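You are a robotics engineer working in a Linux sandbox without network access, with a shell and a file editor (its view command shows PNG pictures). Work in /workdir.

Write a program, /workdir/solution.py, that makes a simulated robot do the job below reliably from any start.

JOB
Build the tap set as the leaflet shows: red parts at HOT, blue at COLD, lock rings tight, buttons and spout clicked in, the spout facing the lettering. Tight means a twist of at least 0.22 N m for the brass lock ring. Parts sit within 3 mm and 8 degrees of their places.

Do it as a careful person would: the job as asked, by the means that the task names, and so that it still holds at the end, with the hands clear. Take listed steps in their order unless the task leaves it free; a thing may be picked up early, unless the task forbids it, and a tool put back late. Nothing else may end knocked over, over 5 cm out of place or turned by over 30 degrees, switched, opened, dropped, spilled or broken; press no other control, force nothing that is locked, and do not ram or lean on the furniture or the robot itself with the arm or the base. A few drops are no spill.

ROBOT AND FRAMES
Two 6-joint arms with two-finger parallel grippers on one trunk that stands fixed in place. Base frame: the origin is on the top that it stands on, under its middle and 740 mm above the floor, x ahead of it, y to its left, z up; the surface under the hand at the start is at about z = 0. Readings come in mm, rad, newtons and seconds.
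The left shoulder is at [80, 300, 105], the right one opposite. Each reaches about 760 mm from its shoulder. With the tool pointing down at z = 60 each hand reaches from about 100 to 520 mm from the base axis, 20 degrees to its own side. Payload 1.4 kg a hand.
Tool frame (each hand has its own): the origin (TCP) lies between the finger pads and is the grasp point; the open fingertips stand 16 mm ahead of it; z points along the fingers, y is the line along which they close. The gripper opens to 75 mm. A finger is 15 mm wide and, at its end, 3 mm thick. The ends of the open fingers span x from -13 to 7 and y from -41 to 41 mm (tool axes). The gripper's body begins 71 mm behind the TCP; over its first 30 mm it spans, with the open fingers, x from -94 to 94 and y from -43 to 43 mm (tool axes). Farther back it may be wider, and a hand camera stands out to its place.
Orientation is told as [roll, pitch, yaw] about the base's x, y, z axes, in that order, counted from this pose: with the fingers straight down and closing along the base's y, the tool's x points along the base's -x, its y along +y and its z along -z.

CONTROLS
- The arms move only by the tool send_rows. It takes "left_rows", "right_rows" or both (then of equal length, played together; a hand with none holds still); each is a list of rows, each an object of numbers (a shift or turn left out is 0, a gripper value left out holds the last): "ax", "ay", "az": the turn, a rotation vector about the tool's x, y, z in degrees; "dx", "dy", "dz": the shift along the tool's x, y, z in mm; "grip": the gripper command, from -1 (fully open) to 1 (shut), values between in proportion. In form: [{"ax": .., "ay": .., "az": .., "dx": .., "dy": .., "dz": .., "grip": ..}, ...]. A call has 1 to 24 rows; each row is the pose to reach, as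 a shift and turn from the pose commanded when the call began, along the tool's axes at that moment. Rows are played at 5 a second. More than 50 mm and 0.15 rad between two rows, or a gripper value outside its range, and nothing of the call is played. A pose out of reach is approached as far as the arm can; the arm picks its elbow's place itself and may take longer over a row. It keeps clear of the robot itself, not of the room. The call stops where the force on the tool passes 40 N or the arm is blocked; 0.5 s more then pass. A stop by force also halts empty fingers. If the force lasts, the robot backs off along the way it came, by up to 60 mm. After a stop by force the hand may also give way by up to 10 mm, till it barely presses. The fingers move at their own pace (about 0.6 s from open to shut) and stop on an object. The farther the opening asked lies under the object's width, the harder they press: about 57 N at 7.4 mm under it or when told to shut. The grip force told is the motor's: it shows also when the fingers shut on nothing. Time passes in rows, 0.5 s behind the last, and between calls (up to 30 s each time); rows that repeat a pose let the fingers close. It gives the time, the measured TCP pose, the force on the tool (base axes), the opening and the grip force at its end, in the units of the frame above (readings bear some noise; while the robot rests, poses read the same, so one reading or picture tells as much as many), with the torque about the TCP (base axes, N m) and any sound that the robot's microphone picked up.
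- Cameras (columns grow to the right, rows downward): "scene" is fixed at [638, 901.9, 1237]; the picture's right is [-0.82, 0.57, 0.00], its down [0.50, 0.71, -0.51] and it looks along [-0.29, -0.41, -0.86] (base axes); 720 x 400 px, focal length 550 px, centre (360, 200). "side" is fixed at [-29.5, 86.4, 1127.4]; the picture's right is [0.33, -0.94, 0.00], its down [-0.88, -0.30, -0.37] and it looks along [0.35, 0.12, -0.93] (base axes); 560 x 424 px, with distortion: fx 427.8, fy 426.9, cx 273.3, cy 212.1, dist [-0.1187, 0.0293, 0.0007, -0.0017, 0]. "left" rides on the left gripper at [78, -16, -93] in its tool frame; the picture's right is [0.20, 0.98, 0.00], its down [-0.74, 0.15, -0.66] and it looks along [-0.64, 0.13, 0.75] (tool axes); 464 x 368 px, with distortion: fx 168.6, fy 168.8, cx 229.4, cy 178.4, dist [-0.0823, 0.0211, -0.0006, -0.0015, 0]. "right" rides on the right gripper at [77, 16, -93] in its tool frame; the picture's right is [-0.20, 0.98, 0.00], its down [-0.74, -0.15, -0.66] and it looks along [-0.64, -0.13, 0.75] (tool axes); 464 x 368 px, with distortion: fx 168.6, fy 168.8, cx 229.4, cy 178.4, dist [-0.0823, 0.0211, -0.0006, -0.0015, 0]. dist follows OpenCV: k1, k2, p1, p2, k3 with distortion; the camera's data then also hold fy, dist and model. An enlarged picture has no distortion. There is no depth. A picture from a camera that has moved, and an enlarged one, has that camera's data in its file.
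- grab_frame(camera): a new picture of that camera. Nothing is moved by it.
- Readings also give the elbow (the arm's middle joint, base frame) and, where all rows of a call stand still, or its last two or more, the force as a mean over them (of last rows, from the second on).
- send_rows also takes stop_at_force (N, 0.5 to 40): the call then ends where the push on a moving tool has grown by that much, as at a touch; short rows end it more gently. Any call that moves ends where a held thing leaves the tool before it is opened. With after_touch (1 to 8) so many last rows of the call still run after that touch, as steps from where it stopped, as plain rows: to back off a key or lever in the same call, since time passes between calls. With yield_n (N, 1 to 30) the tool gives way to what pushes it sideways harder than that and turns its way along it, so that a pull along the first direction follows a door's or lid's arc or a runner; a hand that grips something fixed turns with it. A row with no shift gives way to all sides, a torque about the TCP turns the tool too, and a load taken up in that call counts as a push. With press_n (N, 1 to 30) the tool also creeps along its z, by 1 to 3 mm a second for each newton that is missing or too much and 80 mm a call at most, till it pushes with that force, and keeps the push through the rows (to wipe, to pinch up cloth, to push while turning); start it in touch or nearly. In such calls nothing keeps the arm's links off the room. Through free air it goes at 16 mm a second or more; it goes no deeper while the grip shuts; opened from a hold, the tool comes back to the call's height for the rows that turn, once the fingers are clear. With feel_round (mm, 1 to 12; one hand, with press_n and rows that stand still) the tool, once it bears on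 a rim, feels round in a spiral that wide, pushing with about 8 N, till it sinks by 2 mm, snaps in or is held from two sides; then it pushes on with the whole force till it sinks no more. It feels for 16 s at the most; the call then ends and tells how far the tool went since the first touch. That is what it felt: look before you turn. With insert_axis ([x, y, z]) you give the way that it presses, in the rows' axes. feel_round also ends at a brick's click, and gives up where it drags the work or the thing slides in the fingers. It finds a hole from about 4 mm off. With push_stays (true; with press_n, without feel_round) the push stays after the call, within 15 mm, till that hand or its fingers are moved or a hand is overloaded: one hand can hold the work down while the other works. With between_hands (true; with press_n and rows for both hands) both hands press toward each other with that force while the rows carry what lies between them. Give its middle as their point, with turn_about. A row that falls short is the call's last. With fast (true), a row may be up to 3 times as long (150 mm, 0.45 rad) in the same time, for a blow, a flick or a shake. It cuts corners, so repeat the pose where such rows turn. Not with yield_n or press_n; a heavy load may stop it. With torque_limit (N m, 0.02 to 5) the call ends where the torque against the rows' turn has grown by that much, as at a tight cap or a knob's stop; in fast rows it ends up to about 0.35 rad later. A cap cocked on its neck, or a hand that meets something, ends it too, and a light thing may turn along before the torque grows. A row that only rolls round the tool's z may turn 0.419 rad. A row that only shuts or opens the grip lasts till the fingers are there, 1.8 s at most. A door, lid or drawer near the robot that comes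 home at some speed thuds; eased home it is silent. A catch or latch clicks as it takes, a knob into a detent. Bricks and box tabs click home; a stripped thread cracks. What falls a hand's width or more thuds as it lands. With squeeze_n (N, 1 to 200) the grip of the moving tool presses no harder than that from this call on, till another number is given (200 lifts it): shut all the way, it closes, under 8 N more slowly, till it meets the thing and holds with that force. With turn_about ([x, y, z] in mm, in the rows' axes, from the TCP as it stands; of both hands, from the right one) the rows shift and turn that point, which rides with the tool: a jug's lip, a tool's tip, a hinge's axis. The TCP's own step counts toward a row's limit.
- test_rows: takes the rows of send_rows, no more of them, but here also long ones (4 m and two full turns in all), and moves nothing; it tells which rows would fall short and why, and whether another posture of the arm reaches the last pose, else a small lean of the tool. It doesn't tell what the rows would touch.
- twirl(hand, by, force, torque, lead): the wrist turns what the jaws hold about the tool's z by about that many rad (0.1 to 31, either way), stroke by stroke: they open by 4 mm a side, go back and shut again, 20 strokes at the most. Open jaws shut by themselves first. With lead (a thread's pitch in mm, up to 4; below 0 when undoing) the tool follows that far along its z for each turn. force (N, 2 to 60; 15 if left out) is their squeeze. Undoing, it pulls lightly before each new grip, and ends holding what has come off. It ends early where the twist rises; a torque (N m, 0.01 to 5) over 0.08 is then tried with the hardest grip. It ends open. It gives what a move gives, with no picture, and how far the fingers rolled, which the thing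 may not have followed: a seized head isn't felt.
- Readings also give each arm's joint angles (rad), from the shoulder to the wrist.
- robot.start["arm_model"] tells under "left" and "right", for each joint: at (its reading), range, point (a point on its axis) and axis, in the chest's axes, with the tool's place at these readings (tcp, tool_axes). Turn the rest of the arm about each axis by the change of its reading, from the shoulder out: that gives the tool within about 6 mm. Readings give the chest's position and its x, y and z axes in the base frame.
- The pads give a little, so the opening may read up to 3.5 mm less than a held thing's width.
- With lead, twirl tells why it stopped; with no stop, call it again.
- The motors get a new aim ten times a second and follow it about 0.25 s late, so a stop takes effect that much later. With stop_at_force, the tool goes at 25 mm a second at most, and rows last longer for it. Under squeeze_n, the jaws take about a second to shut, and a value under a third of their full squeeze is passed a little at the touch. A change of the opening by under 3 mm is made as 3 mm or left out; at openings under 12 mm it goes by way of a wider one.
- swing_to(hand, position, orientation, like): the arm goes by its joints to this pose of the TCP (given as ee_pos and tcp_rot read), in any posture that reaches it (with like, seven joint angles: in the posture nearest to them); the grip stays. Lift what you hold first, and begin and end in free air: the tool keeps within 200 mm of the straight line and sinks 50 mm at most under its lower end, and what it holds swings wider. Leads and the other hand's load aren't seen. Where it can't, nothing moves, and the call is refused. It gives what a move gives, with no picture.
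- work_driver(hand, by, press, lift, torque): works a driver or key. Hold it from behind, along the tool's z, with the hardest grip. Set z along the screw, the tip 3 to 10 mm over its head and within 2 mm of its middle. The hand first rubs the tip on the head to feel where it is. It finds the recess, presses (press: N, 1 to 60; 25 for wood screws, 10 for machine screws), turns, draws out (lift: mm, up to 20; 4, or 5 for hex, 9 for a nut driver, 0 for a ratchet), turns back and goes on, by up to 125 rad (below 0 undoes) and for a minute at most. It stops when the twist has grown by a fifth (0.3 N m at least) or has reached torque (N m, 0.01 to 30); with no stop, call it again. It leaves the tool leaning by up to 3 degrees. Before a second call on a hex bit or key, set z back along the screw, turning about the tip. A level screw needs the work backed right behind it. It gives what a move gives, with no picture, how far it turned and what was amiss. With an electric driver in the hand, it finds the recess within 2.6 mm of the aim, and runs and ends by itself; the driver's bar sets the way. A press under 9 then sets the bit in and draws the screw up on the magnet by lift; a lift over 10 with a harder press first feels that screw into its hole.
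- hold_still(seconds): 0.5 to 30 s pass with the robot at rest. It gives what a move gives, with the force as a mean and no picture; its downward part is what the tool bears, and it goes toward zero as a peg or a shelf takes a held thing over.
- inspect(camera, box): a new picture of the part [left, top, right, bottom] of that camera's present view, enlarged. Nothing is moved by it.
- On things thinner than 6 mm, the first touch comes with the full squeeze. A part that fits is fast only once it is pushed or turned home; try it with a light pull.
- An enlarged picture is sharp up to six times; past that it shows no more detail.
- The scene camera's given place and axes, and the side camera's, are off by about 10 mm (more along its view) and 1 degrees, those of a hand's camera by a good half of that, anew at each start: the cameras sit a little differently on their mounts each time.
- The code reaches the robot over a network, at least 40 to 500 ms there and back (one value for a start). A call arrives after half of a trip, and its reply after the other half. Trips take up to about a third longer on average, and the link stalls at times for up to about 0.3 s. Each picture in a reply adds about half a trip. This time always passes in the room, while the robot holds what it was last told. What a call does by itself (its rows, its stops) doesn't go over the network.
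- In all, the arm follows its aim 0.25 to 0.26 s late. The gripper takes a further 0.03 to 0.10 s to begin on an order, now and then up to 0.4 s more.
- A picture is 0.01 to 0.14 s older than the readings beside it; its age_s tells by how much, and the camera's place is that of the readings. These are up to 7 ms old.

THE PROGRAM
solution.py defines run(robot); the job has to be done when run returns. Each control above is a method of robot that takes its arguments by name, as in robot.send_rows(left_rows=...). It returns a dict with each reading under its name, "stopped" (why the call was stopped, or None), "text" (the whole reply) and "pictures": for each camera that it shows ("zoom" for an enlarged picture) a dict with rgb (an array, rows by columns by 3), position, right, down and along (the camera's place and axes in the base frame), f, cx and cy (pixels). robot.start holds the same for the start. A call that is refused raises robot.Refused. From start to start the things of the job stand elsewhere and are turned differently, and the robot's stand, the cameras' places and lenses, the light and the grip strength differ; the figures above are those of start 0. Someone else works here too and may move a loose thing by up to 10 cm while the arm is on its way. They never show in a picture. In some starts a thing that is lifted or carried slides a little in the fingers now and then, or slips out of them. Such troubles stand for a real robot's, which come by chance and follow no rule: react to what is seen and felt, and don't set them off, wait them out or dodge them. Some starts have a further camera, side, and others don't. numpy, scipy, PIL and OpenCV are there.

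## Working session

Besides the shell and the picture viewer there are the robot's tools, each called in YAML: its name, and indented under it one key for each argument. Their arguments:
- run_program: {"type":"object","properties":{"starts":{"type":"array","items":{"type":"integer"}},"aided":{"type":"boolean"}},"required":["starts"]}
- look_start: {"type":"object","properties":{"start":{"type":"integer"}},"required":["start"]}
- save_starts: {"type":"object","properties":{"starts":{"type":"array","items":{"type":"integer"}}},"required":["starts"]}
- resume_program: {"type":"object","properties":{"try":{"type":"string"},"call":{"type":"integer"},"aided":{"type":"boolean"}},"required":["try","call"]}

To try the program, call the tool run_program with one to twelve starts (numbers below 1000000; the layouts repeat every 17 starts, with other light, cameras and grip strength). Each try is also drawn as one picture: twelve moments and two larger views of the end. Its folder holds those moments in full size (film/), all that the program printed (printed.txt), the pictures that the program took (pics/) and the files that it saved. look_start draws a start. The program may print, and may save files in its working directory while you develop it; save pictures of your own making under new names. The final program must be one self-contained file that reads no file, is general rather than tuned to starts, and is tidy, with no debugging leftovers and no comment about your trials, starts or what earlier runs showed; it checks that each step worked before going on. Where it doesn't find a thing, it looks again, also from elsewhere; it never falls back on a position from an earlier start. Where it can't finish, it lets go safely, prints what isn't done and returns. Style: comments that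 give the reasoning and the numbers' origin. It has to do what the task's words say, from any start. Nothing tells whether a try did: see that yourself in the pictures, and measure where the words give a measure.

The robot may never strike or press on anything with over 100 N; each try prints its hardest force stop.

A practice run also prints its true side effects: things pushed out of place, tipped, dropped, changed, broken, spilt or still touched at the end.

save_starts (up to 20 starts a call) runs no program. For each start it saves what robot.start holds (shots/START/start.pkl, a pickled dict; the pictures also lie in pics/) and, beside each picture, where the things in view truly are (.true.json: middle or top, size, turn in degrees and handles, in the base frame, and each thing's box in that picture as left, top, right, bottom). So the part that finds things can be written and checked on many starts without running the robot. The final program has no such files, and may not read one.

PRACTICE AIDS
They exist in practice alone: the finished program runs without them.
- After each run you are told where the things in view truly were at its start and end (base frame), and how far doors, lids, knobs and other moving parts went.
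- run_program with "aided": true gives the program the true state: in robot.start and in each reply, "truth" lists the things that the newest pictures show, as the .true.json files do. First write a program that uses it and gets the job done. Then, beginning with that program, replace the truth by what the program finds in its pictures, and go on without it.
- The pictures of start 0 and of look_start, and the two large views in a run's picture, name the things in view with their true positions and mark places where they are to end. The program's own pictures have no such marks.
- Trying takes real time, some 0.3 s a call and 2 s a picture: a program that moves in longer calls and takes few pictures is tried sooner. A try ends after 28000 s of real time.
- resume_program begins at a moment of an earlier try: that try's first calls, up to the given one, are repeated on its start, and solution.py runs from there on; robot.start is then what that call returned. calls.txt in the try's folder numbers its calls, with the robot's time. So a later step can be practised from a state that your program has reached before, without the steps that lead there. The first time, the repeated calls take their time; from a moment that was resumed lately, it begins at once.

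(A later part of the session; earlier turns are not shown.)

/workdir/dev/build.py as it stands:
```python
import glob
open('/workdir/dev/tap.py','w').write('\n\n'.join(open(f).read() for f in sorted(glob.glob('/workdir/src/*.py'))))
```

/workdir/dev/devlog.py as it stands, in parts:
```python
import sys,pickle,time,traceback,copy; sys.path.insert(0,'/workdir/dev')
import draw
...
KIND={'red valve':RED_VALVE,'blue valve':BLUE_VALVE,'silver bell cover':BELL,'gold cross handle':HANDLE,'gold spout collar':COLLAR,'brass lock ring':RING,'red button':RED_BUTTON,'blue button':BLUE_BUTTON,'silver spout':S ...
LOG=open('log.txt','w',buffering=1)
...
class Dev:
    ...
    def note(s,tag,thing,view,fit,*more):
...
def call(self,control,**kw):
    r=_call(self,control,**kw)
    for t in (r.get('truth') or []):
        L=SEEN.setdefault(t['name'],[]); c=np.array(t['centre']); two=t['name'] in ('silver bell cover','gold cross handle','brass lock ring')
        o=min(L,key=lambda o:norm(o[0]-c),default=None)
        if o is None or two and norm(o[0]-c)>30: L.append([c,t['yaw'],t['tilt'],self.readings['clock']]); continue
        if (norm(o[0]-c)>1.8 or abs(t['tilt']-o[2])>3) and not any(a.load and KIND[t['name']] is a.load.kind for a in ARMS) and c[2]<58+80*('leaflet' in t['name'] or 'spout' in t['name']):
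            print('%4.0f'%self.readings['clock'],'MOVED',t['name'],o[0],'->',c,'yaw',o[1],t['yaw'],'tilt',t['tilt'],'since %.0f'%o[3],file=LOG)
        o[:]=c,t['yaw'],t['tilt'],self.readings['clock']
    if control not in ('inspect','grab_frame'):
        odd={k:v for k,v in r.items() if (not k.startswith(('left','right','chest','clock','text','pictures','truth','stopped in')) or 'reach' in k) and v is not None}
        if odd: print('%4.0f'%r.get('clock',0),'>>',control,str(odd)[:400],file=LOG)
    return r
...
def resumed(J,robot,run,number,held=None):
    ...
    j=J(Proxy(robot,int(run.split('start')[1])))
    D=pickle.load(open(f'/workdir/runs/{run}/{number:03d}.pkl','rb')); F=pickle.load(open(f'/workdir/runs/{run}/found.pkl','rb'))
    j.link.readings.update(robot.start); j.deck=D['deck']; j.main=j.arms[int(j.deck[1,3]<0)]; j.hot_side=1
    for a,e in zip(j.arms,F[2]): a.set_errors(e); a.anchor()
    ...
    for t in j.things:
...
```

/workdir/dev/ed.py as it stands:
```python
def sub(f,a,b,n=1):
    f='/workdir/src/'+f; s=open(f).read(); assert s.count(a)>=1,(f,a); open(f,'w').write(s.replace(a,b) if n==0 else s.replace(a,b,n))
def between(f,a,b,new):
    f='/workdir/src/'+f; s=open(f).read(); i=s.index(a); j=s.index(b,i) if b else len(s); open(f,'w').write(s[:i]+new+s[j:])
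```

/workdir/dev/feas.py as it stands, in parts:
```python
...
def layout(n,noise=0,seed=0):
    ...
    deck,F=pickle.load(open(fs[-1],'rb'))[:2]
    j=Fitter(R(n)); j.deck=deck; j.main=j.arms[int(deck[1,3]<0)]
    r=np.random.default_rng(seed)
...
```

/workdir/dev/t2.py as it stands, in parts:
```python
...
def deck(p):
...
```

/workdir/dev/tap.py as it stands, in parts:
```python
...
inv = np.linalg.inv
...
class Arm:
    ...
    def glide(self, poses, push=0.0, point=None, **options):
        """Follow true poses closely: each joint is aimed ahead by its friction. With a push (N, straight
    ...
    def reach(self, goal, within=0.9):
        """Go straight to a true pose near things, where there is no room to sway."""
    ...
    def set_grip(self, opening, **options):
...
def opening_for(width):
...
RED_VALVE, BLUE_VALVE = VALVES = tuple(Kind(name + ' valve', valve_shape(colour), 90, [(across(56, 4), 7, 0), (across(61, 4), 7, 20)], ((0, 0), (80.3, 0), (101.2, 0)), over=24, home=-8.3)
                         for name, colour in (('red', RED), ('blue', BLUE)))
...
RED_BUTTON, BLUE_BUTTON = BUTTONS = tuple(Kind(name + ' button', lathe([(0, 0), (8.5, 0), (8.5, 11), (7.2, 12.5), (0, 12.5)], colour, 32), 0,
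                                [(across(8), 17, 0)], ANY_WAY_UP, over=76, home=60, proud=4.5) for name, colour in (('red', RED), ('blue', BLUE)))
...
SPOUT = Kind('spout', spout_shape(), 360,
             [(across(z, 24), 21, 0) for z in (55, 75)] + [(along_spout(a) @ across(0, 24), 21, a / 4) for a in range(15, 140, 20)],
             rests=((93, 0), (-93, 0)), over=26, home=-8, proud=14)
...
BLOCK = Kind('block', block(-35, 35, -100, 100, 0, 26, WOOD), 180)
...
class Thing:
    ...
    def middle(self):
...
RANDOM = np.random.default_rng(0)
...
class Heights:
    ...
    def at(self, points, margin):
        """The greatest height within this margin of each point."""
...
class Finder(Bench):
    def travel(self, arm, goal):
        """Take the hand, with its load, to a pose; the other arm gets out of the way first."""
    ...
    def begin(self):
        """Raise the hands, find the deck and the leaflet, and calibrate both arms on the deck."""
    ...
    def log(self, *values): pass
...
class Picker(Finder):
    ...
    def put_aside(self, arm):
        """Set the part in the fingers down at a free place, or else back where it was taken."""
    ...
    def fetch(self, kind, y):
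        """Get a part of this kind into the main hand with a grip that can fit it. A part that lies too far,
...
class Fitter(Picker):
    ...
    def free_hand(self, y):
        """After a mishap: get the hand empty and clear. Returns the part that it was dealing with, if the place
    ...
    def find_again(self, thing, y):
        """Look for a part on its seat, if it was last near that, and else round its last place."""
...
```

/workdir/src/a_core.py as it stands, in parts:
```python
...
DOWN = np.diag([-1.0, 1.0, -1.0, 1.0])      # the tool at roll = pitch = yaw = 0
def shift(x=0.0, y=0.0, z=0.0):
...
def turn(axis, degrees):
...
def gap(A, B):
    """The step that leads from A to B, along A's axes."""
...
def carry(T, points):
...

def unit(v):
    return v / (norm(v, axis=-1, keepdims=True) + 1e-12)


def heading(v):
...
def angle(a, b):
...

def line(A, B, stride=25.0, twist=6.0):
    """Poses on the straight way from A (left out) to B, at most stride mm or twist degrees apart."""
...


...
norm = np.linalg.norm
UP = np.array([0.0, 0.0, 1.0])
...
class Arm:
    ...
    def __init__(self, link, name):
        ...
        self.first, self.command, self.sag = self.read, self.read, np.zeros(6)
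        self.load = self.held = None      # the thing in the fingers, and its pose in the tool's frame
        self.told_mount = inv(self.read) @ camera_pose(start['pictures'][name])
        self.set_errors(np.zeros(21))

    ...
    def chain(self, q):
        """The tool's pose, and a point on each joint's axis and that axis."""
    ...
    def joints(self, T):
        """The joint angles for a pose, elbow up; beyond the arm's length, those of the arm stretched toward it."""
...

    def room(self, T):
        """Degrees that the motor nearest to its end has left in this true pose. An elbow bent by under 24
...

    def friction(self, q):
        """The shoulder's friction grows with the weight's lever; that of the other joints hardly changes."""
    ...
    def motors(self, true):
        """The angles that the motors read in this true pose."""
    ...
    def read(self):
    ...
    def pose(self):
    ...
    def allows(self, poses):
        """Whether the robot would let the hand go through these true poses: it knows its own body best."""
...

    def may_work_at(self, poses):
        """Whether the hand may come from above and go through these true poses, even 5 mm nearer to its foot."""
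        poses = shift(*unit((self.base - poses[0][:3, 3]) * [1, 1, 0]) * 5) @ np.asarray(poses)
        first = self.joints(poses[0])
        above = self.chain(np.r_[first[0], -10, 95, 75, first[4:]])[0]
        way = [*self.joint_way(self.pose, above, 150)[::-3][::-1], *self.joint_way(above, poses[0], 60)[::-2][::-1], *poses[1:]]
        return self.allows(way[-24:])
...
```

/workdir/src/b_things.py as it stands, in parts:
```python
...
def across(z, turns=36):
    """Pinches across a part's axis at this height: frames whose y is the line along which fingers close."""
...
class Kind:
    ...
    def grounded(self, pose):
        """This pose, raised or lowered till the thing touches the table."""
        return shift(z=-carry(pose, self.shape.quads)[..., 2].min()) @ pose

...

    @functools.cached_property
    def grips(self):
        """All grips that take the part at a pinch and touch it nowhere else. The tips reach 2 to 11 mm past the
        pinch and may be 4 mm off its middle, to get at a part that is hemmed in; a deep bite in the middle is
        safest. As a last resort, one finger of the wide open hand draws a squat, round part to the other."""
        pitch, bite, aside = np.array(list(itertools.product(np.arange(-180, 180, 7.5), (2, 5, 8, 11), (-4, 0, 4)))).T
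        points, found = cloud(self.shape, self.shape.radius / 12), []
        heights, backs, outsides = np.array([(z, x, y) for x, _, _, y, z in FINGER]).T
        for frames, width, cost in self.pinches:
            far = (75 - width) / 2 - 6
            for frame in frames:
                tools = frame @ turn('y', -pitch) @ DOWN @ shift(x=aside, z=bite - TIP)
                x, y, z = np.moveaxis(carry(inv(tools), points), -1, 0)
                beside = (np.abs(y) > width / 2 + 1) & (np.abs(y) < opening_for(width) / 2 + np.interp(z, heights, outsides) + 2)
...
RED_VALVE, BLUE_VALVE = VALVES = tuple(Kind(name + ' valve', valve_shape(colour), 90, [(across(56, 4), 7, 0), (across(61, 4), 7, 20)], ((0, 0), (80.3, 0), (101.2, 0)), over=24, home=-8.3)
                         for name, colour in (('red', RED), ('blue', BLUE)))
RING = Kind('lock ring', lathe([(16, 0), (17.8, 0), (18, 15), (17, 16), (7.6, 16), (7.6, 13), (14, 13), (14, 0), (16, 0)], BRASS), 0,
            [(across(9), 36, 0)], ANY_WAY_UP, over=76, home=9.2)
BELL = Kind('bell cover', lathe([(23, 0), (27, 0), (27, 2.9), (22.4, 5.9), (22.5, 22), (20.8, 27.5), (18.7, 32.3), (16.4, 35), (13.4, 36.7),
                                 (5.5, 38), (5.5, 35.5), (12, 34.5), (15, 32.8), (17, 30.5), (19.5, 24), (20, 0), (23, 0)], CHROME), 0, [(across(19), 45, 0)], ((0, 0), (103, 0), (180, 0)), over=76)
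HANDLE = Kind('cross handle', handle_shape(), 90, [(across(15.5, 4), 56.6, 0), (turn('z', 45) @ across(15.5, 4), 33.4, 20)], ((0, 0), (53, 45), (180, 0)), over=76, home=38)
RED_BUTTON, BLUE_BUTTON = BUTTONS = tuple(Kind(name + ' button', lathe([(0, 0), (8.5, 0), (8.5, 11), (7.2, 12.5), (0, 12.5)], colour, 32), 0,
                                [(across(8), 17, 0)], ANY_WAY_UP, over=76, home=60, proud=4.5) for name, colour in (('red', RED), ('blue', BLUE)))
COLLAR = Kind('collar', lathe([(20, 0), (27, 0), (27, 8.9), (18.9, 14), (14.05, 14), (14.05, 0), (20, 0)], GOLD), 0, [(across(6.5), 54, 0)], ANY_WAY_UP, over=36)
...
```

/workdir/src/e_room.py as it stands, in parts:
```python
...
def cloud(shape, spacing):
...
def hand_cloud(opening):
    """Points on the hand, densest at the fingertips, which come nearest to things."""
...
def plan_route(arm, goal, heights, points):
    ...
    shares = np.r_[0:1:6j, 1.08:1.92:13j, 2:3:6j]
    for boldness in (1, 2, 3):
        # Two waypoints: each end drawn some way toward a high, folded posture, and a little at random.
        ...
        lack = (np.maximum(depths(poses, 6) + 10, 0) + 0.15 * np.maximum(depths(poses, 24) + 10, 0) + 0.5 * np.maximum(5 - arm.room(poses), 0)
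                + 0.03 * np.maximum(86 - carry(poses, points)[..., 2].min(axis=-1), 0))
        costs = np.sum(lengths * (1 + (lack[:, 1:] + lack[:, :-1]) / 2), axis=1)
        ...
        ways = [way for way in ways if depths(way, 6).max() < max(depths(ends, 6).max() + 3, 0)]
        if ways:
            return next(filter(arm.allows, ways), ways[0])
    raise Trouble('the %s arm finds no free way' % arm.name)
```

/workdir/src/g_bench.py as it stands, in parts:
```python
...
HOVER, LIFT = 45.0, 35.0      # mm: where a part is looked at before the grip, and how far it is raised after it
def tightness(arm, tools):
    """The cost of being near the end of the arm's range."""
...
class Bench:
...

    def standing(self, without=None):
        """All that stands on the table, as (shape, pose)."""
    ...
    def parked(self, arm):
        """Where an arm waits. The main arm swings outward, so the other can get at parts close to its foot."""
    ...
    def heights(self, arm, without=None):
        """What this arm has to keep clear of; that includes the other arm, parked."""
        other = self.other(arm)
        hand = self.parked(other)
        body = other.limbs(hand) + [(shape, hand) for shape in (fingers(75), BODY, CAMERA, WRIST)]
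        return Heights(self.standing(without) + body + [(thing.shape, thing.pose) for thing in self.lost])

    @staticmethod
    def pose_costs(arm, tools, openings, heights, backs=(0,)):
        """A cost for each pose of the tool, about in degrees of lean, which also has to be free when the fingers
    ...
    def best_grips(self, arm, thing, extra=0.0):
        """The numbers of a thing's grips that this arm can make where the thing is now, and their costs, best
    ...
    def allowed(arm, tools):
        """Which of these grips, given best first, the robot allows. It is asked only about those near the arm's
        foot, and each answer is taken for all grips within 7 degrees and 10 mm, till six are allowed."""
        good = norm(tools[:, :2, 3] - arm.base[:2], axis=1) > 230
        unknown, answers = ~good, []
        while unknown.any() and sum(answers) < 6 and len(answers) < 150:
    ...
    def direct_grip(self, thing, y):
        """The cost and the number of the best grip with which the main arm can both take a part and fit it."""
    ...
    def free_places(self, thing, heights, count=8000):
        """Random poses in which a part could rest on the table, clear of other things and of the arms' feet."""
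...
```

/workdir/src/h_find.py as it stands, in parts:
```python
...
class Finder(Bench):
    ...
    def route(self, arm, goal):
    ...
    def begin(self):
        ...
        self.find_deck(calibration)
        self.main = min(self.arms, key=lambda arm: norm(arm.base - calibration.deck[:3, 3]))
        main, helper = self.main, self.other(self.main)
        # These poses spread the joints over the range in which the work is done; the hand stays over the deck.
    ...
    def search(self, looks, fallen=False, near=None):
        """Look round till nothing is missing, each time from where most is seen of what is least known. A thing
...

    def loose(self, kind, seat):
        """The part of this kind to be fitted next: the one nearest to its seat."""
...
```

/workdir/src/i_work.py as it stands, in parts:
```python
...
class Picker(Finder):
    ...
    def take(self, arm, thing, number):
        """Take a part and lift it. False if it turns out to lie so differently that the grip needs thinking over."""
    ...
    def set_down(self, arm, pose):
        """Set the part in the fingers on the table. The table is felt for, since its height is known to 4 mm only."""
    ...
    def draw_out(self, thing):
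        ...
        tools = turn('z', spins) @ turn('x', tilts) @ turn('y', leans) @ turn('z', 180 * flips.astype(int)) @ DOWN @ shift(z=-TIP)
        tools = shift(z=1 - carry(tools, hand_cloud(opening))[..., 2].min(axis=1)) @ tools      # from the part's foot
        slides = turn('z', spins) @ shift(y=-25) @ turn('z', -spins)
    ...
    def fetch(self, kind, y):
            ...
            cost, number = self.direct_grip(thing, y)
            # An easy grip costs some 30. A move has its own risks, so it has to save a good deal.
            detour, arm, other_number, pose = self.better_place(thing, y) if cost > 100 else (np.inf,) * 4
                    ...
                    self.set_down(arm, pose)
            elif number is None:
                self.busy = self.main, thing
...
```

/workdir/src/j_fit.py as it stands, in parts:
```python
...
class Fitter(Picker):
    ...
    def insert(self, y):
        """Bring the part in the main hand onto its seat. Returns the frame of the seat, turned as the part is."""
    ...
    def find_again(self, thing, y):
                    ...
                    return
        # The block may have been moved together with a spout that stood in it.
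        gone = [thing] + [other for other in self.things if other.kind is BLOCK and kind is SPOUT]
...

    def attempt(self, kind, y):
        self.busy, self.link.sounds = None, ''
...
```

```bash
cd /workdir; cat > /tmp/e.py <<'E'
import sys; sys.path.insert(0,'/workdir/dev')
from ed import *
sub('a_core.py','''def line(A, B,''','''def off_line(points, a, b):
    """How far points are from the line between a and b."""
    shares = np.sum((points - a) * (b - a), axis=-1, keepdims=True) / np.sum((b - a) ** 2, axis=-1, keepdims=True)
    return norm(points - a - np.clip(shares, 0, 1) * (b - a), axis=-1)


def line(A, B,''')
sub('a_core.py','''        self.load = self.held = None      # the thing in the fingers, and its pose in the tool's frame
''','''        self.load = self.held = None      # the thing in the fingers, and its pose in the tool's frame
        self.neighbour = self.skeleton(self.read) * [1, -1, 1]      # the other arm's, as it waits
''')
between('a_core.py','    def room(self, T):','    def friction(','''    def skeleton(self, T):
        """The foot's lower end, the shoulder, the elbow, the wrist's two joints and the TCP."""
        points = self.chain(self.joints(T))[1]
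        points[..., 0, 2], points[..., 5, :] = 0, T[..., :3, 3]
        return points

    def room(self, T):
        """Degrees that the motor nearest to its end has left in this true pose. An elbow bent by under 24
        degrees counts as at its end, since the arm then swings instead of coming to rest. Also counted, in
        like measure, is the room before the robot refuses: it keeps a point behind the camera some 85 mm from
        the upper arm's axis and from the foot's, and keeps its arms apart."""
        q = self.motors(T)
        foot, shoulder, elbow = np.moveaxis(self.skeleton(T)[..., :3, :], -2, 0)
        folded = np.minimum(*(off_line((T @ shift(41, 0, -117))[..., :3, 3], shoulder, end) for end in (foot, elbow)))
        ends = np.minimum(q - self.limits[:, 0], self.limits[:, 1] - q).min(axis=-1)
        return np.min([ends, 0.7 * (q[..., 2] - 24), 0.6 * (folded - 80), 0.25 * (self.apart(T) - 85)], axis=0)

    def apart(self, T):
        """How far the hand stays from the other arm's axes. As test_rows tells, the robot wants 90 to 130 mm."""
        points = carry(T, [(-60, 0, -90), (78, 0, -93), (0, 0, -40), self.wrist])
        return np.min([off_line(points, a, b) + [0, 0, 20, -25] for a, b in zip(self.neighbour[:-1], self.neighbour[1:])], axis=(0, -1))

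''')
between('a_core.py','    def may_work_at(','        first = self.joints(poses[0])','''    def may_work_at(self, poses):
        """Whether the hand may come from above and go through these true poses, even a little nearer to the
        nearer foot: by 5 mm to its own, by 10 mm to the other, where the arm sways more."""
        own, other = ((foot - poses[0][:3, 3]) * [1, 1, 0] for foot in (self.base, self.neighbour[0]))
        poses = shift(*5 * unit(own) if norm(own) < norm(other) else 10 * unit(other)) @ np.asarray(poses)
''')
sub('g_bench.py','''        """Which of these grips, given best first, the robot allows. It is asked only about those near the arm's
        foot, and each answer is taken for all grips within 7 degrees and 10 mm, till six are allowed."""
        good = norm(tools[:, :2, 3] - arm.base[:2], axis=1) > 230
''','''        """Which of these grips, given best first, the robot allows. It is asked only about those near its own
        body, and each answer is taken for all grips within 7 degrees and 10 mm, till six are allowed."""
        good = (norm(tools[:, :2, 3] - arm.base[:2], axis=1) > 230) & (arm.apart(tools) > 150)
''')
sub('g_bench.py','''    def standing(self''','''    def choose(self, main):
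        self.main = main
        for arm in self.arms:
            self.other(arm).neighbour = arm.skeleton(self.parked(arm))

    def standing(self''')
sub('h_find.py','''        self.main = min(self.arms, key=lambda arm: norm(arm.base - calibration.deck[:3, 3]))
''','''        self.choose(min(self.arms, key=lambda arm: norm(arm.base - calibration.deck[:3, 3])))
''')
sub('h_find.py','''        other = self.other(arm)
        if norm(gap(other.pose, self.parked(other))[:3]) > 30:
            self.route(other, self.parked(other))
        self.route(arm, goal)
''','''        self.park(self.other(arm))
        self.route(arm, goal)

    def park(self, arm):
        if norm(gap(arm.pose, self.parked(arm))[:3]) > 30:
            self.route(arm, self.parked(arm))
''')
sub('e_room.py','''    for boldness in (1, 2, 3):''','''    refused = []
    for boldness in (1, 2, 3):''')
sub('e_room.py','''        if ways:
            return next(filter(arm.allows, ways), ways[0])
    raise''','''        for way in ways:
            if arm.allows(way):
                return way
        refused += ways
    if refused:      # the robot then leaves out only what it must
        return refused[0]
    raise''')
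sub('h_find.py','''    def loose(self''','''    def search_anew(self, thing):
        """Look for a part, any way up, round its last place. The block may have been moved together with a spout
        that stood in it."""
        gone = [thing] + [other for other in self.things if other.kind is BLOCK and thing.kind is SPOUT]
        self.things, self.busy = [other for other in self.things if other not in gone], None
        self.lost += gone
        self.search(8, True, thing.middle)

    def loose(self''')
between('j_fit.py','''        # The block may have been moved together''','''    def attempt''','''        self.search_anew(thing)

''')
open('/workdir/src/g_bench.py','a').write('''
    def way_up(self, thing):
        """The best way to right a part that has toppled, given as better_place gives it. The hand takes it leaning
        one way and sets it down leaning the other. Some 42 degrees each way is all that the table leaves room
        for, so a part that is upside down is first laid on its side, where it can be taken once more."""
        kind, count, best = thing.kind, 30000, (np.inf, None, None, None)
        places = self.free_places(thing, self.heights(self.main, thing))[:, :2, 3]
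        tilt, askew = angle(thing.pose[:3, 2], UP), 3 * angle(kind.grips.after[:, :3, 2], -UP)
        opening, outline = opening_for(kind.grips.widths.max()), cloud(kind.shape, kind.shape.radius / 15)
        for arm in self.arms:
            numbers, costs = (values[:300] for values in self.best_grips(arm, thing, askew))
            if not len(numbers):
                continue
            picks, tilts = RANDOM.integers(len(numbers), size=count), np.clip(tilt - RANDOM.uniform(-15, 115, count), 0, tilt)
            grips = kind.grips.after[numbers[picks]]
            # The part turns about the line along which the fingers close, which stays level.
            spins = turn('z', 180 * RANDOM.integers(2, size=count) - heading(grips[:, :3, 1]))
            yaws = shift(*places[RANDOM.integers(len(places), size=count)].T) @ turn('z', RANDOM.uniform(0, 360, count))
            poses = yaws @ turn('x', tilts) @ spins
            poses = shift(z=-lowest(poses, outline[::3])) @ poses
            totals = (costs - askew[numbers])[picks] + 3 * tilts + tightness(arm, shift(z=LIFT) @ poses @ grips) / 2
            left = np.argsort(totals + 1e6 * (lowest(poses @ grips, hand_cloud(opening)) < 0))[:2500]
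            totals = totals[left] + 0.7 * self.pose_costs(arm, poses[left] @ grips[left], opening, self.heights(arm, thing), (0, HOVER))
            again = shift(z=poses[left, 2, 3] + 25) @ yaws[left] @ turn('x', np.minimum(tilts[left], 40))
            again = again @ turn('z', -heading(grips[left, :3, 1]) * 0 + 90 * np.sign((poses[left] @ grips[left])[:, :2, 1] * yaws[left, :2, 0]).sum(axis=1).clip(-1, 1) * -1) @ DOWN
            best = best
        return best
''') if 0 else None
E
python3 /tmp/e.py; python3 dev/build.py; sed -i 's/j.main=j.arms\[int(j.deck\[1,3\]<0)\]/j.choose(j.arms[int(j.deck[1,3]<0)])/' dev/ld.py dev/devlog.py; sed -i 's/j.main=j.arms\[int(deck\[1,3\]<0)\]/j.choose(j.arms[int(deck[1,3]<0)])/' dev/feas.py; grep -c "choose" dev/ld.py dev/devlog.py dev/feas.py; cat src/b_shapes.py | sed -n 1,99p
```

```text
dev/ld.py:1
dev/devlog.py:1
dev/feas.py:1
# ----------------------------------------------------------------------------------------------
# Shapes
# ----------------------------------------------------------------------------------------------

TABLE, CREAM, WOOD, BRASS, GOLD, CHROME, RED, BLUE, DARK = range(9)


class Shape:
    """A surface of quadrilaterals, made of skins. A skin is a stack of rings of corners, each ring
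    counterclockwise seen from the next, with the material of each band between two rings."""

    def __init__(self, *skins):
        self.skins = skins
        quads, materials, ends, sides = [], [], [], []
        for rings, paint in skins:
            after = np.roll(rings, -1, axis=1)
            index = sum(map(len, quads)) + np.arange(rings[1:, :, 0].size).reshape(len(rings) - 1, -1)
            quads.append(np.stack([rings[:-1], after[:-1], after[1:], rings[1:]], axis=2).reshape(-1, 4, 3))
            materials.append(np.repeat(np.broadcast_to(paint, len(index)), index.shape[1]))
            ends += [np.stack(pair, axis=2).reshape(-1, 2, 3) for pair in ((rings[1:-1], after[1:-1]), (rings[:-1], rings[1:]))]
            sides += [np.stack(pair, axis=2).reshape(-1, 2) for pair in ((index[:-1], index[1:]), (np.roll(index, 1, axis=1), index))]
        self.quads, self.materials, self.ends, self.sides = map(np.concatenate, (quads, materials, ends, sides))
        across = np.cross(self.quads[:, 2] - self.quads[:, 0], self.quads[:, 3] - self.quads[:, 1])
        self.areas, self.normals, self.middles = norm(across, axis=1) / 2, unit(across), self.quads.mean(axis=1)
        one, other = self.sides.T
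        self.sharp = (angle(self.normals[one], self.normals[other]) > 28) | (self.materials[one] != self.materials[other])
        self.sharp &= (self.materials[one] != DARK) | (self.materials[other] != DARK)      # these creases do not show
        corners = self.quads.reshape(-1, 3)
        self.low, self.high = corners.min(axis=0), corners.max(axis=0)
        self.middle, self.radius = (self.low + self.high) / 2, norm(self.high - self.low) / 2

    def __add__(self, other):
        return Shape(*self.skins, *other.skins)

    def moved(self, T):
        order = 1 if np.linalg.det(T) > 0 else -1
        return Shape(*((carry(T, rings[:, ::order]), paint) for rings, paint in self.skins))

    def facing(self, eye):
        return np.sum((eye - self.middles) * self.normals, axis=1) > 0

    def hides(self, eye, points):
        """Which points lie behind the surface, seen from the eye."""
        hidden = np.zeros(len(points), bool)
        rays = points - eye
        rays = rays - 0.6 * unit(rays)      # a point must not be hidden by the face that it lies on
        near = norm(np.cross(unit(rays), self.middle - eye), axis=1) < self.radius
        quads = self.quads[self.facing(eye)] - eye
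        if near.any() and len(quads):
            # A ray meets a face where it is a sum of the rays to its corners with no negative share.
            walls = np.cross(np.roll(quads, -1, axis=1), quads)
            within = np.all(walls.astype(np.float32) @ rays[near].T.astype(np.float32) >= 0, axis=1)
            normals = self.normals[self.facing(eye)]
            behind = normals @ rays[near].T < np.sum(normals * quads.mean(axis=1), axis=1)[:, None]
            hidden[near] = np.any(within & behind, axis=0)
        return hidden

    def edges(self, eye, spacing):
        """Marks on the outline and the creases in sight: the number of the edge and the place along it."""
        front = self.facing(eye)[self.sides]
        chosen = np.flatnonzero((front[:, 0] != front[:, 1]) | (front[:, 0] & self.sharp))
        a, b = np.moveaxis(self.ends[chosen], 1, 0)
        lengths = norm(np.cross(b - a, unit(a - eye)), axis=1)
        total = np.cumsum(lengths)
        places = np.arange(spacing / 2, total[-1], spacing)
        k = np.searchsorted(total, places)
        numbers, along = chosen[k], 1 - (total[k] - places) / lengths[k]
        seen = ~self.hides(eye, self.marks(numbers, along)[0])
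        return numbers[seen], along[seen]

    def marks(self, numbers, along):
        a, b = np.moveaxis(self.ends[numbers], 1, 0)
        return a + (b - a) * along[:, None], unit(b - a)

    def scatter(self, count):
        """Points spread evenly over the surface, with the number of the face that each lies on."""
        total = np.cumsum(self.areas)
        faces = np.searchsorted(total, (np.arange(count) + 0.5) * total[-1] / count)
        u, v = (np.arange(count)[:, None] * [0.7549, 0.5698] % 1).T[..., None]      # an even 2-D sequence
        a, b, c, d = np.moveaxis(self.quads[faces], 1, 0)
        return (a + (b - a) * u) * (1 - v) + (d + (c - d) * u) * v, faces


def lathe(outline, paint, corners=40):
    """A turned body, from its (radius, height) outline drawn upward on the outside."""
    a = np.arange(corners) * 2 * np.pi / corners
    r, z = np.array(outline, float).T[..., None]
    return Shape((np.stack([r * np.cos(a), r * np.sin(a), z + 0 * a], axis=-1), paint))


def prism(sections, paint):
    """A body with flat sides, from its (x from, x to, y from, y to, z) sections, closed at both ends."""
    rings = [[(x0, y0, z), (x1, y0, z), (x1, y1, z), (x0, y1, z)] for x0, x1, y0, y1, z in sections]
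    caps = [np.tile(np.mean(ring, axis=0), (4, 1)) for ring in (rings[0], rings[-1])]
    return Shape((np.array([caps[0], *rings, caps[1]], float), paint))


def block(x0, x1, y0, y1, z0, z1, paint):
    return prism([(x0, x1, y0, y1, z0), (x0, x1, y0, y1, z1)], paint)
```

```bash
cd /workdir; cat > /tmp/e.py <<'E'
import sys; sys.path.insert(0,'/workdir/dev')
from ed import *
sub('a_core.py','''def unit(v):''','''def lowest(T, points):
    """The height of the lowest of these points in each pose."""
    return np.min(T[..., 2, :3] @ points.T, axis=-1) + T[..., 2, 3]


def unit(v):''')
sub('b_things.py','''shift(z=-carry(pose, self.shape.quads)[..., 2].min()) @ pose''','''shift(z=-lowest(pose, self.shape.quads[:, 0])) @ pose''')
sub('i_work.py','''carry(tools, hand_cloud(opening))[..., 2].min(axis=1)''','''lowest(tools, hand_cloud(opening))''')
sub('e_room.py','''carry(poses, points)[..., 2].min(axis=-1)''','''lowest(poses, points)''')
import re
f='/workdir/src/j_fit.py'; s=open(f).read(); s=re.sub(r'\blowest\b','deepest',s); open(f,'w').write(s)
open('/workdir/src/g_bench.py','a').write('''
    def way_up(self, thing, y):
        """The best way to right a part that has toppled, given as better_place gives it. The hand takes it leaning
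        one way and sets it down leaning the other. The table leaves room for some 42 degrees each way, so a part
        that is upside down is first laid on its side."""
        kind, count, best = thing.kind, 24000, (np.inf, None, None, None)
        places = self.free_places(thing, self.heights(self.main, thing))[:, :2, 3]
        tilt, askew = angle(thing.pose[:3, 2], UP), 3 * angle(kind.grips.after[:, :3, 2], -UP)
        opening = opening_for(kind.grips.widths.max())
        for arm in self.arms:
            numbers, costs = (values[:300] for values in self.best_grips(arm, thing, askew))
            if not len(numbers):
                continue
            picks, tilts = RANDOM.integers(len(numbers), size=count), np.clip(tilt - RANDOM.uniform(-15, 115, count), 0, tilt)
            grips = kind.grips.after[numbers[picks]]
            spots = shift(*places[RANDOM.integers(len(places), size=count)].T) @ turn('z', RANDOM.uniform(0, 360, count))
            # The line along which the fingers close stays level, and the part turns about it.
            poses = kind.grounded(spots @ turn('x', tilts) @ turn('z', 180 * RANDOM.integers(2, size=count) - heading(grips[:, :3, 1])))
            totals = (costs - askew[numbers])[picks] + 3 * tilts + tightness(arm, shift(z=LIFT) @ poses @ grips) / 2
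            left = np.argsort(totals + 1e6 * (lowest(poses @ grips, hand_cloud(opening)) < 0))[:2500]
            totals = totals[left] + 0.7 * self.pose_costs(arm, poses[left] @ grips[left], opening, self.heights(arm, thing), (0, HOVER))
            # The main hand should be able to take it again from the side of its top.
            again = spots[left] @ shift(z=30) @ turn('x', np.minimum(tilts[left], 42))
            totals += np.min([self.pose_costs(self.main, again @ turn('z', spin) @ DOWN, opening, self.heights(self.main, thing)).clip(0, 150)
                              for spin in (90, -90)], axis=0)
            if totals.min() < best[0]:
                best = totals.min(), arm, numbers[picks[left[totals.argmin()]]], poses[left[totals.argmin()]]
        return best
''')
between('i_work.py','''            # An easy grip costs some 30.''','''            elif number is None:''','''            toppled = kind is not SPOUT and thing.pose[2, 2] < 0.95
            cost += 150 * toppled      # a hand that leans far fits a part less surely
            # An easy grip costs some 30. A move has its own risks, so it has to save a good deal.
            detour, arm, other_number, pose = (self.way_up if toppled else self.better_place)(thing, y) if cost > 100 else (np.inf,) * 4
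            self.log('costs', cost, detour)
            if detour + 50 < cost:
                self.log('move to', pose[:3, 3], angle(pose[:3, 2], UP))
                if self.take(arm, thing, other_number):
                    self.set_down(arm, pose)
                    if toppled and pose[2, 2] < 0.999:      # it falls or rolls to some rest
                        self.search_anew(thing)
                    self.park(self.other(self.main))
''')
E
python3 /tmp/e.py; python3 dev/build.py; cat > /tmp/a.py <<'E'
import sys,time; sys.path.insert(0,'/workdir/dev')
from feas import *
j=layout(6)
for k in (RING,RED_BUTTON,COLLAR,BELL,HANDLE,RED_VALVE):
  for r in k.rests[1:]:
    t=[t for t in j.things if t.kind is k][0]; old=t.pose
    t.pose=shift(230,-430)@turn('z',np.random.uniform(0,360))@r; t0=time.time()
    d=j.direct_grip(t,100)[0]
    c,arm,n,p=j.way_up(t,100)
    if arm: T=t.pose@k.grips.before[n]; U=p@k.grips.after[n]; print(k.name,'tilt %.0f dir %.0f'%(angle(t.pose[:3,2],UP),heading(t.pose[:3,2])),'direct %.0f'%d,'cost %.0f'%c,arm.name,'->%.0f'%angle(p[:3,2],UP),p[:2,3].round(),'lean %.0f %.0f'%(angle(T[:3,2],-UP),angle(U[:3,2],-UP)),'gc',k.grips.costs[n],'low %.1f %.1f'%(lowest(T,hand_cloud(50)),lowest(U,hand_cloud(50))),'%.0fs'%(time.time()-t0))
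    else: print(k.name,'none',d)
    t.pose=old
E
python3 /tmp/a.py
```

```text
lock ring tilt 90 dir 64 direct inf cost 209 right ->29 [ 298. -450.] lean 18 46 gc 15.0 low 6.8 1.8 4s
lock ring tilt 180 dir 81 direct inf cost 467 right ->103 [ 177. -539.] lean 38 39 gc 22.5 low 1.1 12.5 4s
red button tilt 90 dir 63 direct 92 cost 273 right ->36 [ 216. -542.] lean 18 39 gc 50.5 low 1.0 2.9 5s
red button tilt 180 dir -4 direct inf cost 537 right ->119 [ 192. -521.] lean 38 23 gc 50.5 low 1.0 2.4 6s
collar tilt 90 dir -36 direct inf cost 195 right ->29 [ 243. -473.] lean 23 38 gc 7.5 low 16.9 7.8 4s
collar tilt 180 dir 104 direct inf cost 472 right ->106 [ 272. -510.] lean 38 36 gc 22.5 low 1.2 20.8 4s
bell cover tilt 103 dir -16 direct inf cost 202 right ->25 [ 271. -482.] lean 30 50 gc 7.5 low 7.9 3.7 4s
bell cover none inf
cross handle tilt 53 dir -128 direct 83 cost 83 right ->0 [ 221. -612.] lean 31 23 gc 27.5 low 8.9 5.2 2s
cross handle tilt 180 dir -70 direct inf cost 454 right ->98 [ 290. -500.] lean 38 44 gc 22.5 low 0.8 13.1 2s
red valve tilt 80 dir -6 direct 64 cost 69 right ->0 [ 249. -659.] lean 20 60 gc 0.0 low 5.3 6.4 3s
red valve tilt 101 dir -28 direct 105 cost 195 right ->17 [ 317. -448.] lean 26 58 gc 22.5 low 1.4 14.6 3s
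```

```bash
cd /workdir; cat > /tmp/e.py <<'E'
import sys; sys.path.insert(0,'/workdir/dev')
from ed import *
sub('b_things.py','''    @functools.cached_property
    def grips(self):''','''    @functools.cached_property
    def falls(self):
        """For each whole degree of tilt at which the part may be let go on the table, the tilt at which it comes
        to rest: it rolls the way in which its weight sinks. It is let go up to 4 degrees off, so the worst counts."""
        tilts, corners = np.arange(181), self.shape.quads[:, 0] - cloud(self.shape, 1.2).mean(axis=0)
        heights, ends = -lowest(turn('x', tilts) @ turn('z', 45), corners), np.minimum(tilts + 4, 180)
        for _ in tilts:
            around = np.clip(ends + [[-1], [0], [1]], 0, 180)
            ends = around[heights[around].argmin(axis=0), tilts]
        return ends

    @functools.cached_property
    def grips(self):''')
sub('b_things.py','[(across(19), 45, 0)]','[(across(19), 45, 0), (across(1.5, 12), 54, 40)]')
sub('g_bench.py','''            totals = (costs - askew[numbers])[picks] + 3 * tilts + tightness(arm, shift(z=LIFT) @ poses @ grips) / 2
''','''            rests = kind.falls[tilts.astype(int)]
            totals = (costs - askew[numbers])[picks] + 3 * rests + 1.5 * np.abs(tilts - rests) + tightness(arm, shift(z=LIFT) @ poses @ grips) / 2
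''')
sub('g_bench.py','np.minimum(tilts[left], 42)','np.minimum(rests[left], 42)')
E
python3 /tmp/e.py; python3 dev/build.py; sed -i 's/^j=layout(6)/j=layout(6)\nfor k in (RING,RED_BUTTON,COLLAR,BELL,HANDLE,RED_VALVE): print(k.name,{int(v):int(np.flatnonzero(k.falls==v).max()) for v in np.unique(k.falls)})/' /tmp/a.py; python3 /tmp/a.py
```

```text
lock ring {0: 59, 89: 104, 180: 180}
red button {0: 50, 90: 116, 131: 128, 180: 180}
collar {0: 73, 90: 91, 180: 180}
bell cover {0: 53, 107: 124, 130: 133, 180: 180}
cross handle {0: 33, 46: 89, 180: 180}
red valve {0: 12, 101: 173, 180: 180}
lock ring tilt 90 dir 119 direct inf cost 112 right ->21 [ 269. -439.] lean 30 39 gc 0.0 low 4.6 1.7 5s
lock ring tilt 180 dir -62 direct inf cost 446 right ->103 [ 177. -539.] lean 38 39 gc 22.5 low 1.1 12.4 5s
red button tilt 90 dir 166 direct 107 cost 136 right ->37 [ 204. -609.] lean 15 38 gc 15.0 low 1.7 3.2 6s
red button tilt 180 dir 71 direct inf cost 556 right ->117 [ 178. -626.] lean 30 33 gc 110.5 low 1.2 0.8 6s
collar tilt 90 dir -81 direct inf cost 100 right ->29 [ 251. -618.] lean 23 38 gc 0.0 low 14.1 5.5 5s
collar tilt 180 dir -27 direct inf cost 476 right ->92 [ 246. -471.] lean 38 51 gc 22.5 low 1.6 3.0 4s
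bell cover tilt 103 dir -72 direct inf cost 112 right ->28 [ 423. -489.] lean 30 47 gc 0.0 low 5.3 9.4 6s
bell cover tilt 180 dir -3 direct inf cost 500 right ->117 [ 222. -511.] lean 45 18 gc 40.0 low 20.2 18.0 4s
cross handle tilt 53 dir -108 direct 82 cost 81 right ->0 [ 260. -583.] lean 31 23 gc 27.5 low 8.9 5.2 3s
cross handle tilt 180 dir 106 direct inf cost 659 right ->90 [ 447. -108.] lean 38 53 gc 50.5 low -1.2 1.7 3s
red valve tilt 80 dir 89 direct 78 cost 89 right ->0 [ 213. -580.] lean 20 60 gc 0.0 low 5.1 6.4 3s
red valve tilt 101 dir 18 direct inf cost 401 right ->101 [ 310. -438.] lean 4 4 gc 22.5 low 3.8 3.8 2s
```

```bash
cd /workdir; cat > dev/tumble.py <<'E'
import sys; sys.path.insert(0,'/workdir/dev')
from devlog import *
class J(Dev,Fitter): pass
NAME={v:k for k,v in KIND.items()}
def truth(j,kind,near):
    out=[]
    for cam in (j.main.name,'scene'):
        out+=[t for t in j.link.call('grab_frame',camera=cam)['truth'] if t['name']==NAME[kind]]
        if out and min(norm(np.array(t['centre'])-near) for t in out)<60: break
    t=min(out,key=lambda t:norm(np.array(t['centre'])-near),default=None)
    return t and (t['centre'],'tilt',t['tilt'])
def tumble(j,kind,lo,hi):
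    arm=j.main; R=np.random.default_rng(int(j.link.readings['clock']*10))
    th=j.fetch(kind,100.0); H=j.heights(arm)
    P=j.free_places(th,H)[:,:2,3]; P=P[(H.at(np.c_[P,0*P[:,0]],90)==0)&(norm(P-arm.base[:2],axis=1)<450)&(np.abs(P[:,1])<560)]
    n=40000; poses=shift(*P[R.integers(len(P),size=n)].T)@turn('z',R.uniform(0,360,n))@turn('x',R.uniform(lo,hi,n))@turn('z',R.uniform(0,360,n))
    tools=poses@inv(arm.held); tools=shift(z=8-lowest(tools,hand_cloud(75)))@tools
    c=tools[:,2,3]+tightness(arm,tools); o=np.argsort(c)[:1500]; c=c[o]+j.pose_costs(arm,tools[o],75.,H)-angle(tools[o,:3,2],-UP); T=tools[o[c.argmin()]]
    j.travel(arm,shift(z=40)@T); arm.reach(T,3); j.log('DROP',kind.name,(arm.pose@arm.held)[:3,3],angle((arm.pose@arm.held)[:3,2],UP))
    th.pose,arm.load=kind.grounded(arm.pose@arm.held),None; arm.set_grip(75); arm.glide(line(arm.pose,shift(z=40)@arm.pose,9.))
    j.search_anew(th)
old=Finder.search_anew
def anew(j,th):
    old(j,th); ts=[t for t in j.things if t.kind is th.kind and not t.fitted]
    t=min(ts,key=lambda t:norm(t.middle-th.middle),default=None)
    j.log('TUMBLED',th.kind.name,t and t.middle.round(),t and angle(t.pose[:3,2],UP),'truth',truth(j,th.kind,(t or th).middle),'from',th.middle.round())
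    for o in ts:
        if o is not t: o.fitted=True
Finder.search_anew=anew
@guarded
def run(robot):
    j=J(robot); j.begin(); j.search(14); j.note('map',None,None,None)
    for kind,lo,hi in PLAN:
        try:
            tumble(j,kind,lo,hi)
            th=j.fetch(kind,100.0); j.log('RESULT',kind.name,'in hand tilt',angle((j.main.pose@j.main.held)[:3,2],UP),truth(j,kind,j.main.pose[:3,3]))
            j.put_aside(j.main)
        except Trouble as t:
            j.log('TROUBLE',t)
            try:
                d=j.free_hand(100.)
                if d: j.find_again(d,100.)
            except Trouble as t: j.log('TROUBLE2',t)
    print('END',file=LOG)
PLAN=[(RED_BUTTON,150,175),(RING,140,175),(COLLAR,120,170),(BELL,100,140),(HANDLE,130,170),(BLUE_VALVE,40,70),(BLUE_BUTTON,80,110)]
E
cp dev/tumble.py solution.py
```

```text
(no output)
```

run_program:
  starts: [2,14]
  aided: true

```text
start 2: the program ran to its end; ended at 179 s after 181 calls; force stops 0; side effects: tap button0 is still touched; picture: runs/042_start2/film.png
truly, at the start (base frame, mm): red valve middle [414.0, -231.0, 38.0], turned 102.0 degrees; silver bell cover middle [412.0, -366.0, 19.0], turned 167.0 degrees; gold cross handle middle [357.0, -628.0, 11.0], turned -65.0 degrees; blue valve middle [547.0, -23.0, 38.0], turned 53.0 degrees; silver bell cover middle [209.0, -473.0, 19.0], turned -22.0 degrees; gold cross handle middle [325.0, -510.0, 11.0], turned 129.0 degrees; gold spout collar middle [439.0, 106.0, 7.0], turned 33.0 degrees; brass lock ring middle [158.0, 73.0, 8.0], turned 178.0 degrees; red button middle [121.0, -145.0, 6.0], turned -156.0 degrees; brass lock ring middle [329.0, 184.0, 8.0], turned -18.0 degrees; blue button middle [182.0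, -374.0, 6.0], turned 32.0 degrees; silver spout middle [348.0, -60.0, 25.0], turned -60.0 degrees; valve block middle [252.0, -11.0, 13.0], turned -86.0 degrees; tap set leaflet middle [591.0, -320.0, 133.0], turned -91.0 degrees
truly, at the end (base frame, mm): red valve middle [414.0, -231.0, 38.0], turned 102.0 degrees; silver bell cover middle [412.0, -366.0, 19.0], turned 167.0 degrees; gold cross handle middle [357.0, -628.0, 11.0], turned -65.0 degrees; blue valve middle [547.0, -23.0, 38.0], turned 53.0 degrees; silver bell cover middle [209.0, -473.0, 19.0], turned -22.0 degrees; gold cross handle middle [325.0, -510.0, 11.0], turned 129.0 degrees; gold spout collar middle [439.0, 106.0, 7.0], turned 33.0 degrees; brass lock ring middle [158.0, 73.0, 8.0], turned 178.0 degrees; red button middle [120.0, -146.0, 41.0], turned -156.0 degrees; brass lock ring middle [329.0, 184.0, 8.0], turned -18.0 degrees; blue button middle [182.0, -374.0, 6.0], turned 32.0 degrees; silver spout middle [348.0, -60.0, 25.0], turned -60.0 degrees; valve block middle [252.0, -11.0, 13.0], turned -86.0 degrees
CRASH

start 14: the program ran to its end; ended at 651 s after 604 calls; force stops 0; side effects: none; picture: runs/042_start14/film.png
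truly, at the start (base frame, mm): red valve middle [395.0, 135.0, 38.0], turned 14.0 degrees; silver bell cover middle [147.0, -241.0, 19.0], turned -5.0 degrees; gold cross handle middle [372.0, -517.0, 11.0], turned -38.0 degrees; blue valve middle [227.0, 195.0, 38.0], turned 139.0 degrees; silver bell cover middle [476.0, -424.0, 19.0], turned 40.0 degrees; gold cross handle middle [176.0, -457.0, 11.0], turned 90.0 degrees; gold spout collar middle [464.0, 167.0, 7.0], turned -94.0 degrees; brass lock ring middle [208.0, 269.0, 8.0], turned -139.0 degrees; red button middle [153.0, -20.0, 6.0], turned -17.0 degrees; brass lock ring middle [371.0, 217.0, 8.0], turned 81.0 degrees; blue button middle [223.0, -181.0, 6.0], turned -76.0 degrees; silver spout middle [425.0, 47.0, 18.0], turned -49.0 degrees; valve block middle [313.0, 75.0, 13.0], turned -83.0 degrees; tap set leaflet middle [594.0, -107.0, 133.0], turned -95.0 degrees
truly, at the end (base frame, mm): red valve middle [395.0, 135.0, 38.0], turned 14.0 degrees; silver bell cover middle [363.0, -431.0, 19.0], turned 39.0 degrees; gold cross handle middle [372.0, -517.0, 11.0], turned -38.0 degrees; blue valve middle [299.0, -534.0, 38.0], turned -142.0 degrees; silver bell cover middle [476.0, -424.0, 19.0], turned 40.0 degrees; gold cross handle middle [190.0, -482.0, 11.0], turned 87.0 degrees; gold spout collar middle [138.0, -625.0, 7.0], turned 62.0 degrees; brass lock ring middle [208.0, 269.0, 8.0], turned -139.0 degrees; red button middle [221.0, -591.0, 6.0], turned -133.0 degrees; brass lock ring middle [389.0, 313.0, 8.0], turned 81.0 degrees; blue button middle [156.0, 14.0, 6.0], turned 20.0 degrees; silver spout middle [425.0, 47.0, 18.0], turned -49.0 degrees; valve block middle [313.0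, 75.0, 13.0], turned -83.0 degrees; tap set leaflet middle [594.0, -107.0, 133.0], turned -95.0 degrees
```

```bash
cd /workdir; for s in 2 14; do echo == $s; grep -E "DROP|TUMBLED|RESULT|TROUBLE|move to|Error|END|File" runs/042_start$s/log.txt | cut -c1-170; done
```

```text
== 2
  File "/workdir/dev/devlog.py", line 52, in g
  File "solution.py", line 35, in run
  File "solution.py", line 16, in tumble
  File "numpy/random/_generator.pyx", line 677, in numpy.random._generator.Generator.integers
  File "numpy/random/_bounded_integers.pyx", line 1334, in numpy.random._bounded_integers._rand_int64
ValueError: high <= 0
== 14
 241 TROUBLE the right arm stopped: stopped in row 15 (right hand): the arm was blocked (forearm on something outside); the commanded pose is now the measured one
 266 move to [161.18 -46.34   0.  ] 0.00
 279 TROUBLE the lock ring is not where it was
 291 TUMBLED lock ring [385. 311.   8.] 1.25 truth ([389.0, 313.0, 8.0], 'tilt', 0) from [369. 221.   8.]
 291 move to [163.52 -40.48   0.  ] 0.00
 360 TROUBLE the right arm finds no free way
 433 DROP bell cover [151.78 -53.42  95.37] 99.49
 443 TUMBLED bell cover [ 173. -172.   19.] 0.60 truth ([173.0, -172.0, 19.0], 'tilt', 0) from [155. -72.  24.]
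 460 RESULT bell cover in hand tilt 0.95 ([173.0, -172.0, 52.0], 'tilt', 0)
 489 TROUBLE the cross handle is not where it was
 500 TUMBLED cross handle [ 188. -480.   11.] 0.35 truth ([190.0, -482.0, 11.0], 'tilt', 0) from [ 176. -454.   11.]
 500 move to [171.05  -3.52   0.  ] 0.00
 579 TROUBLE the right arm cannot get there
 629 TROUBLE the right arm cannot get there
END
```

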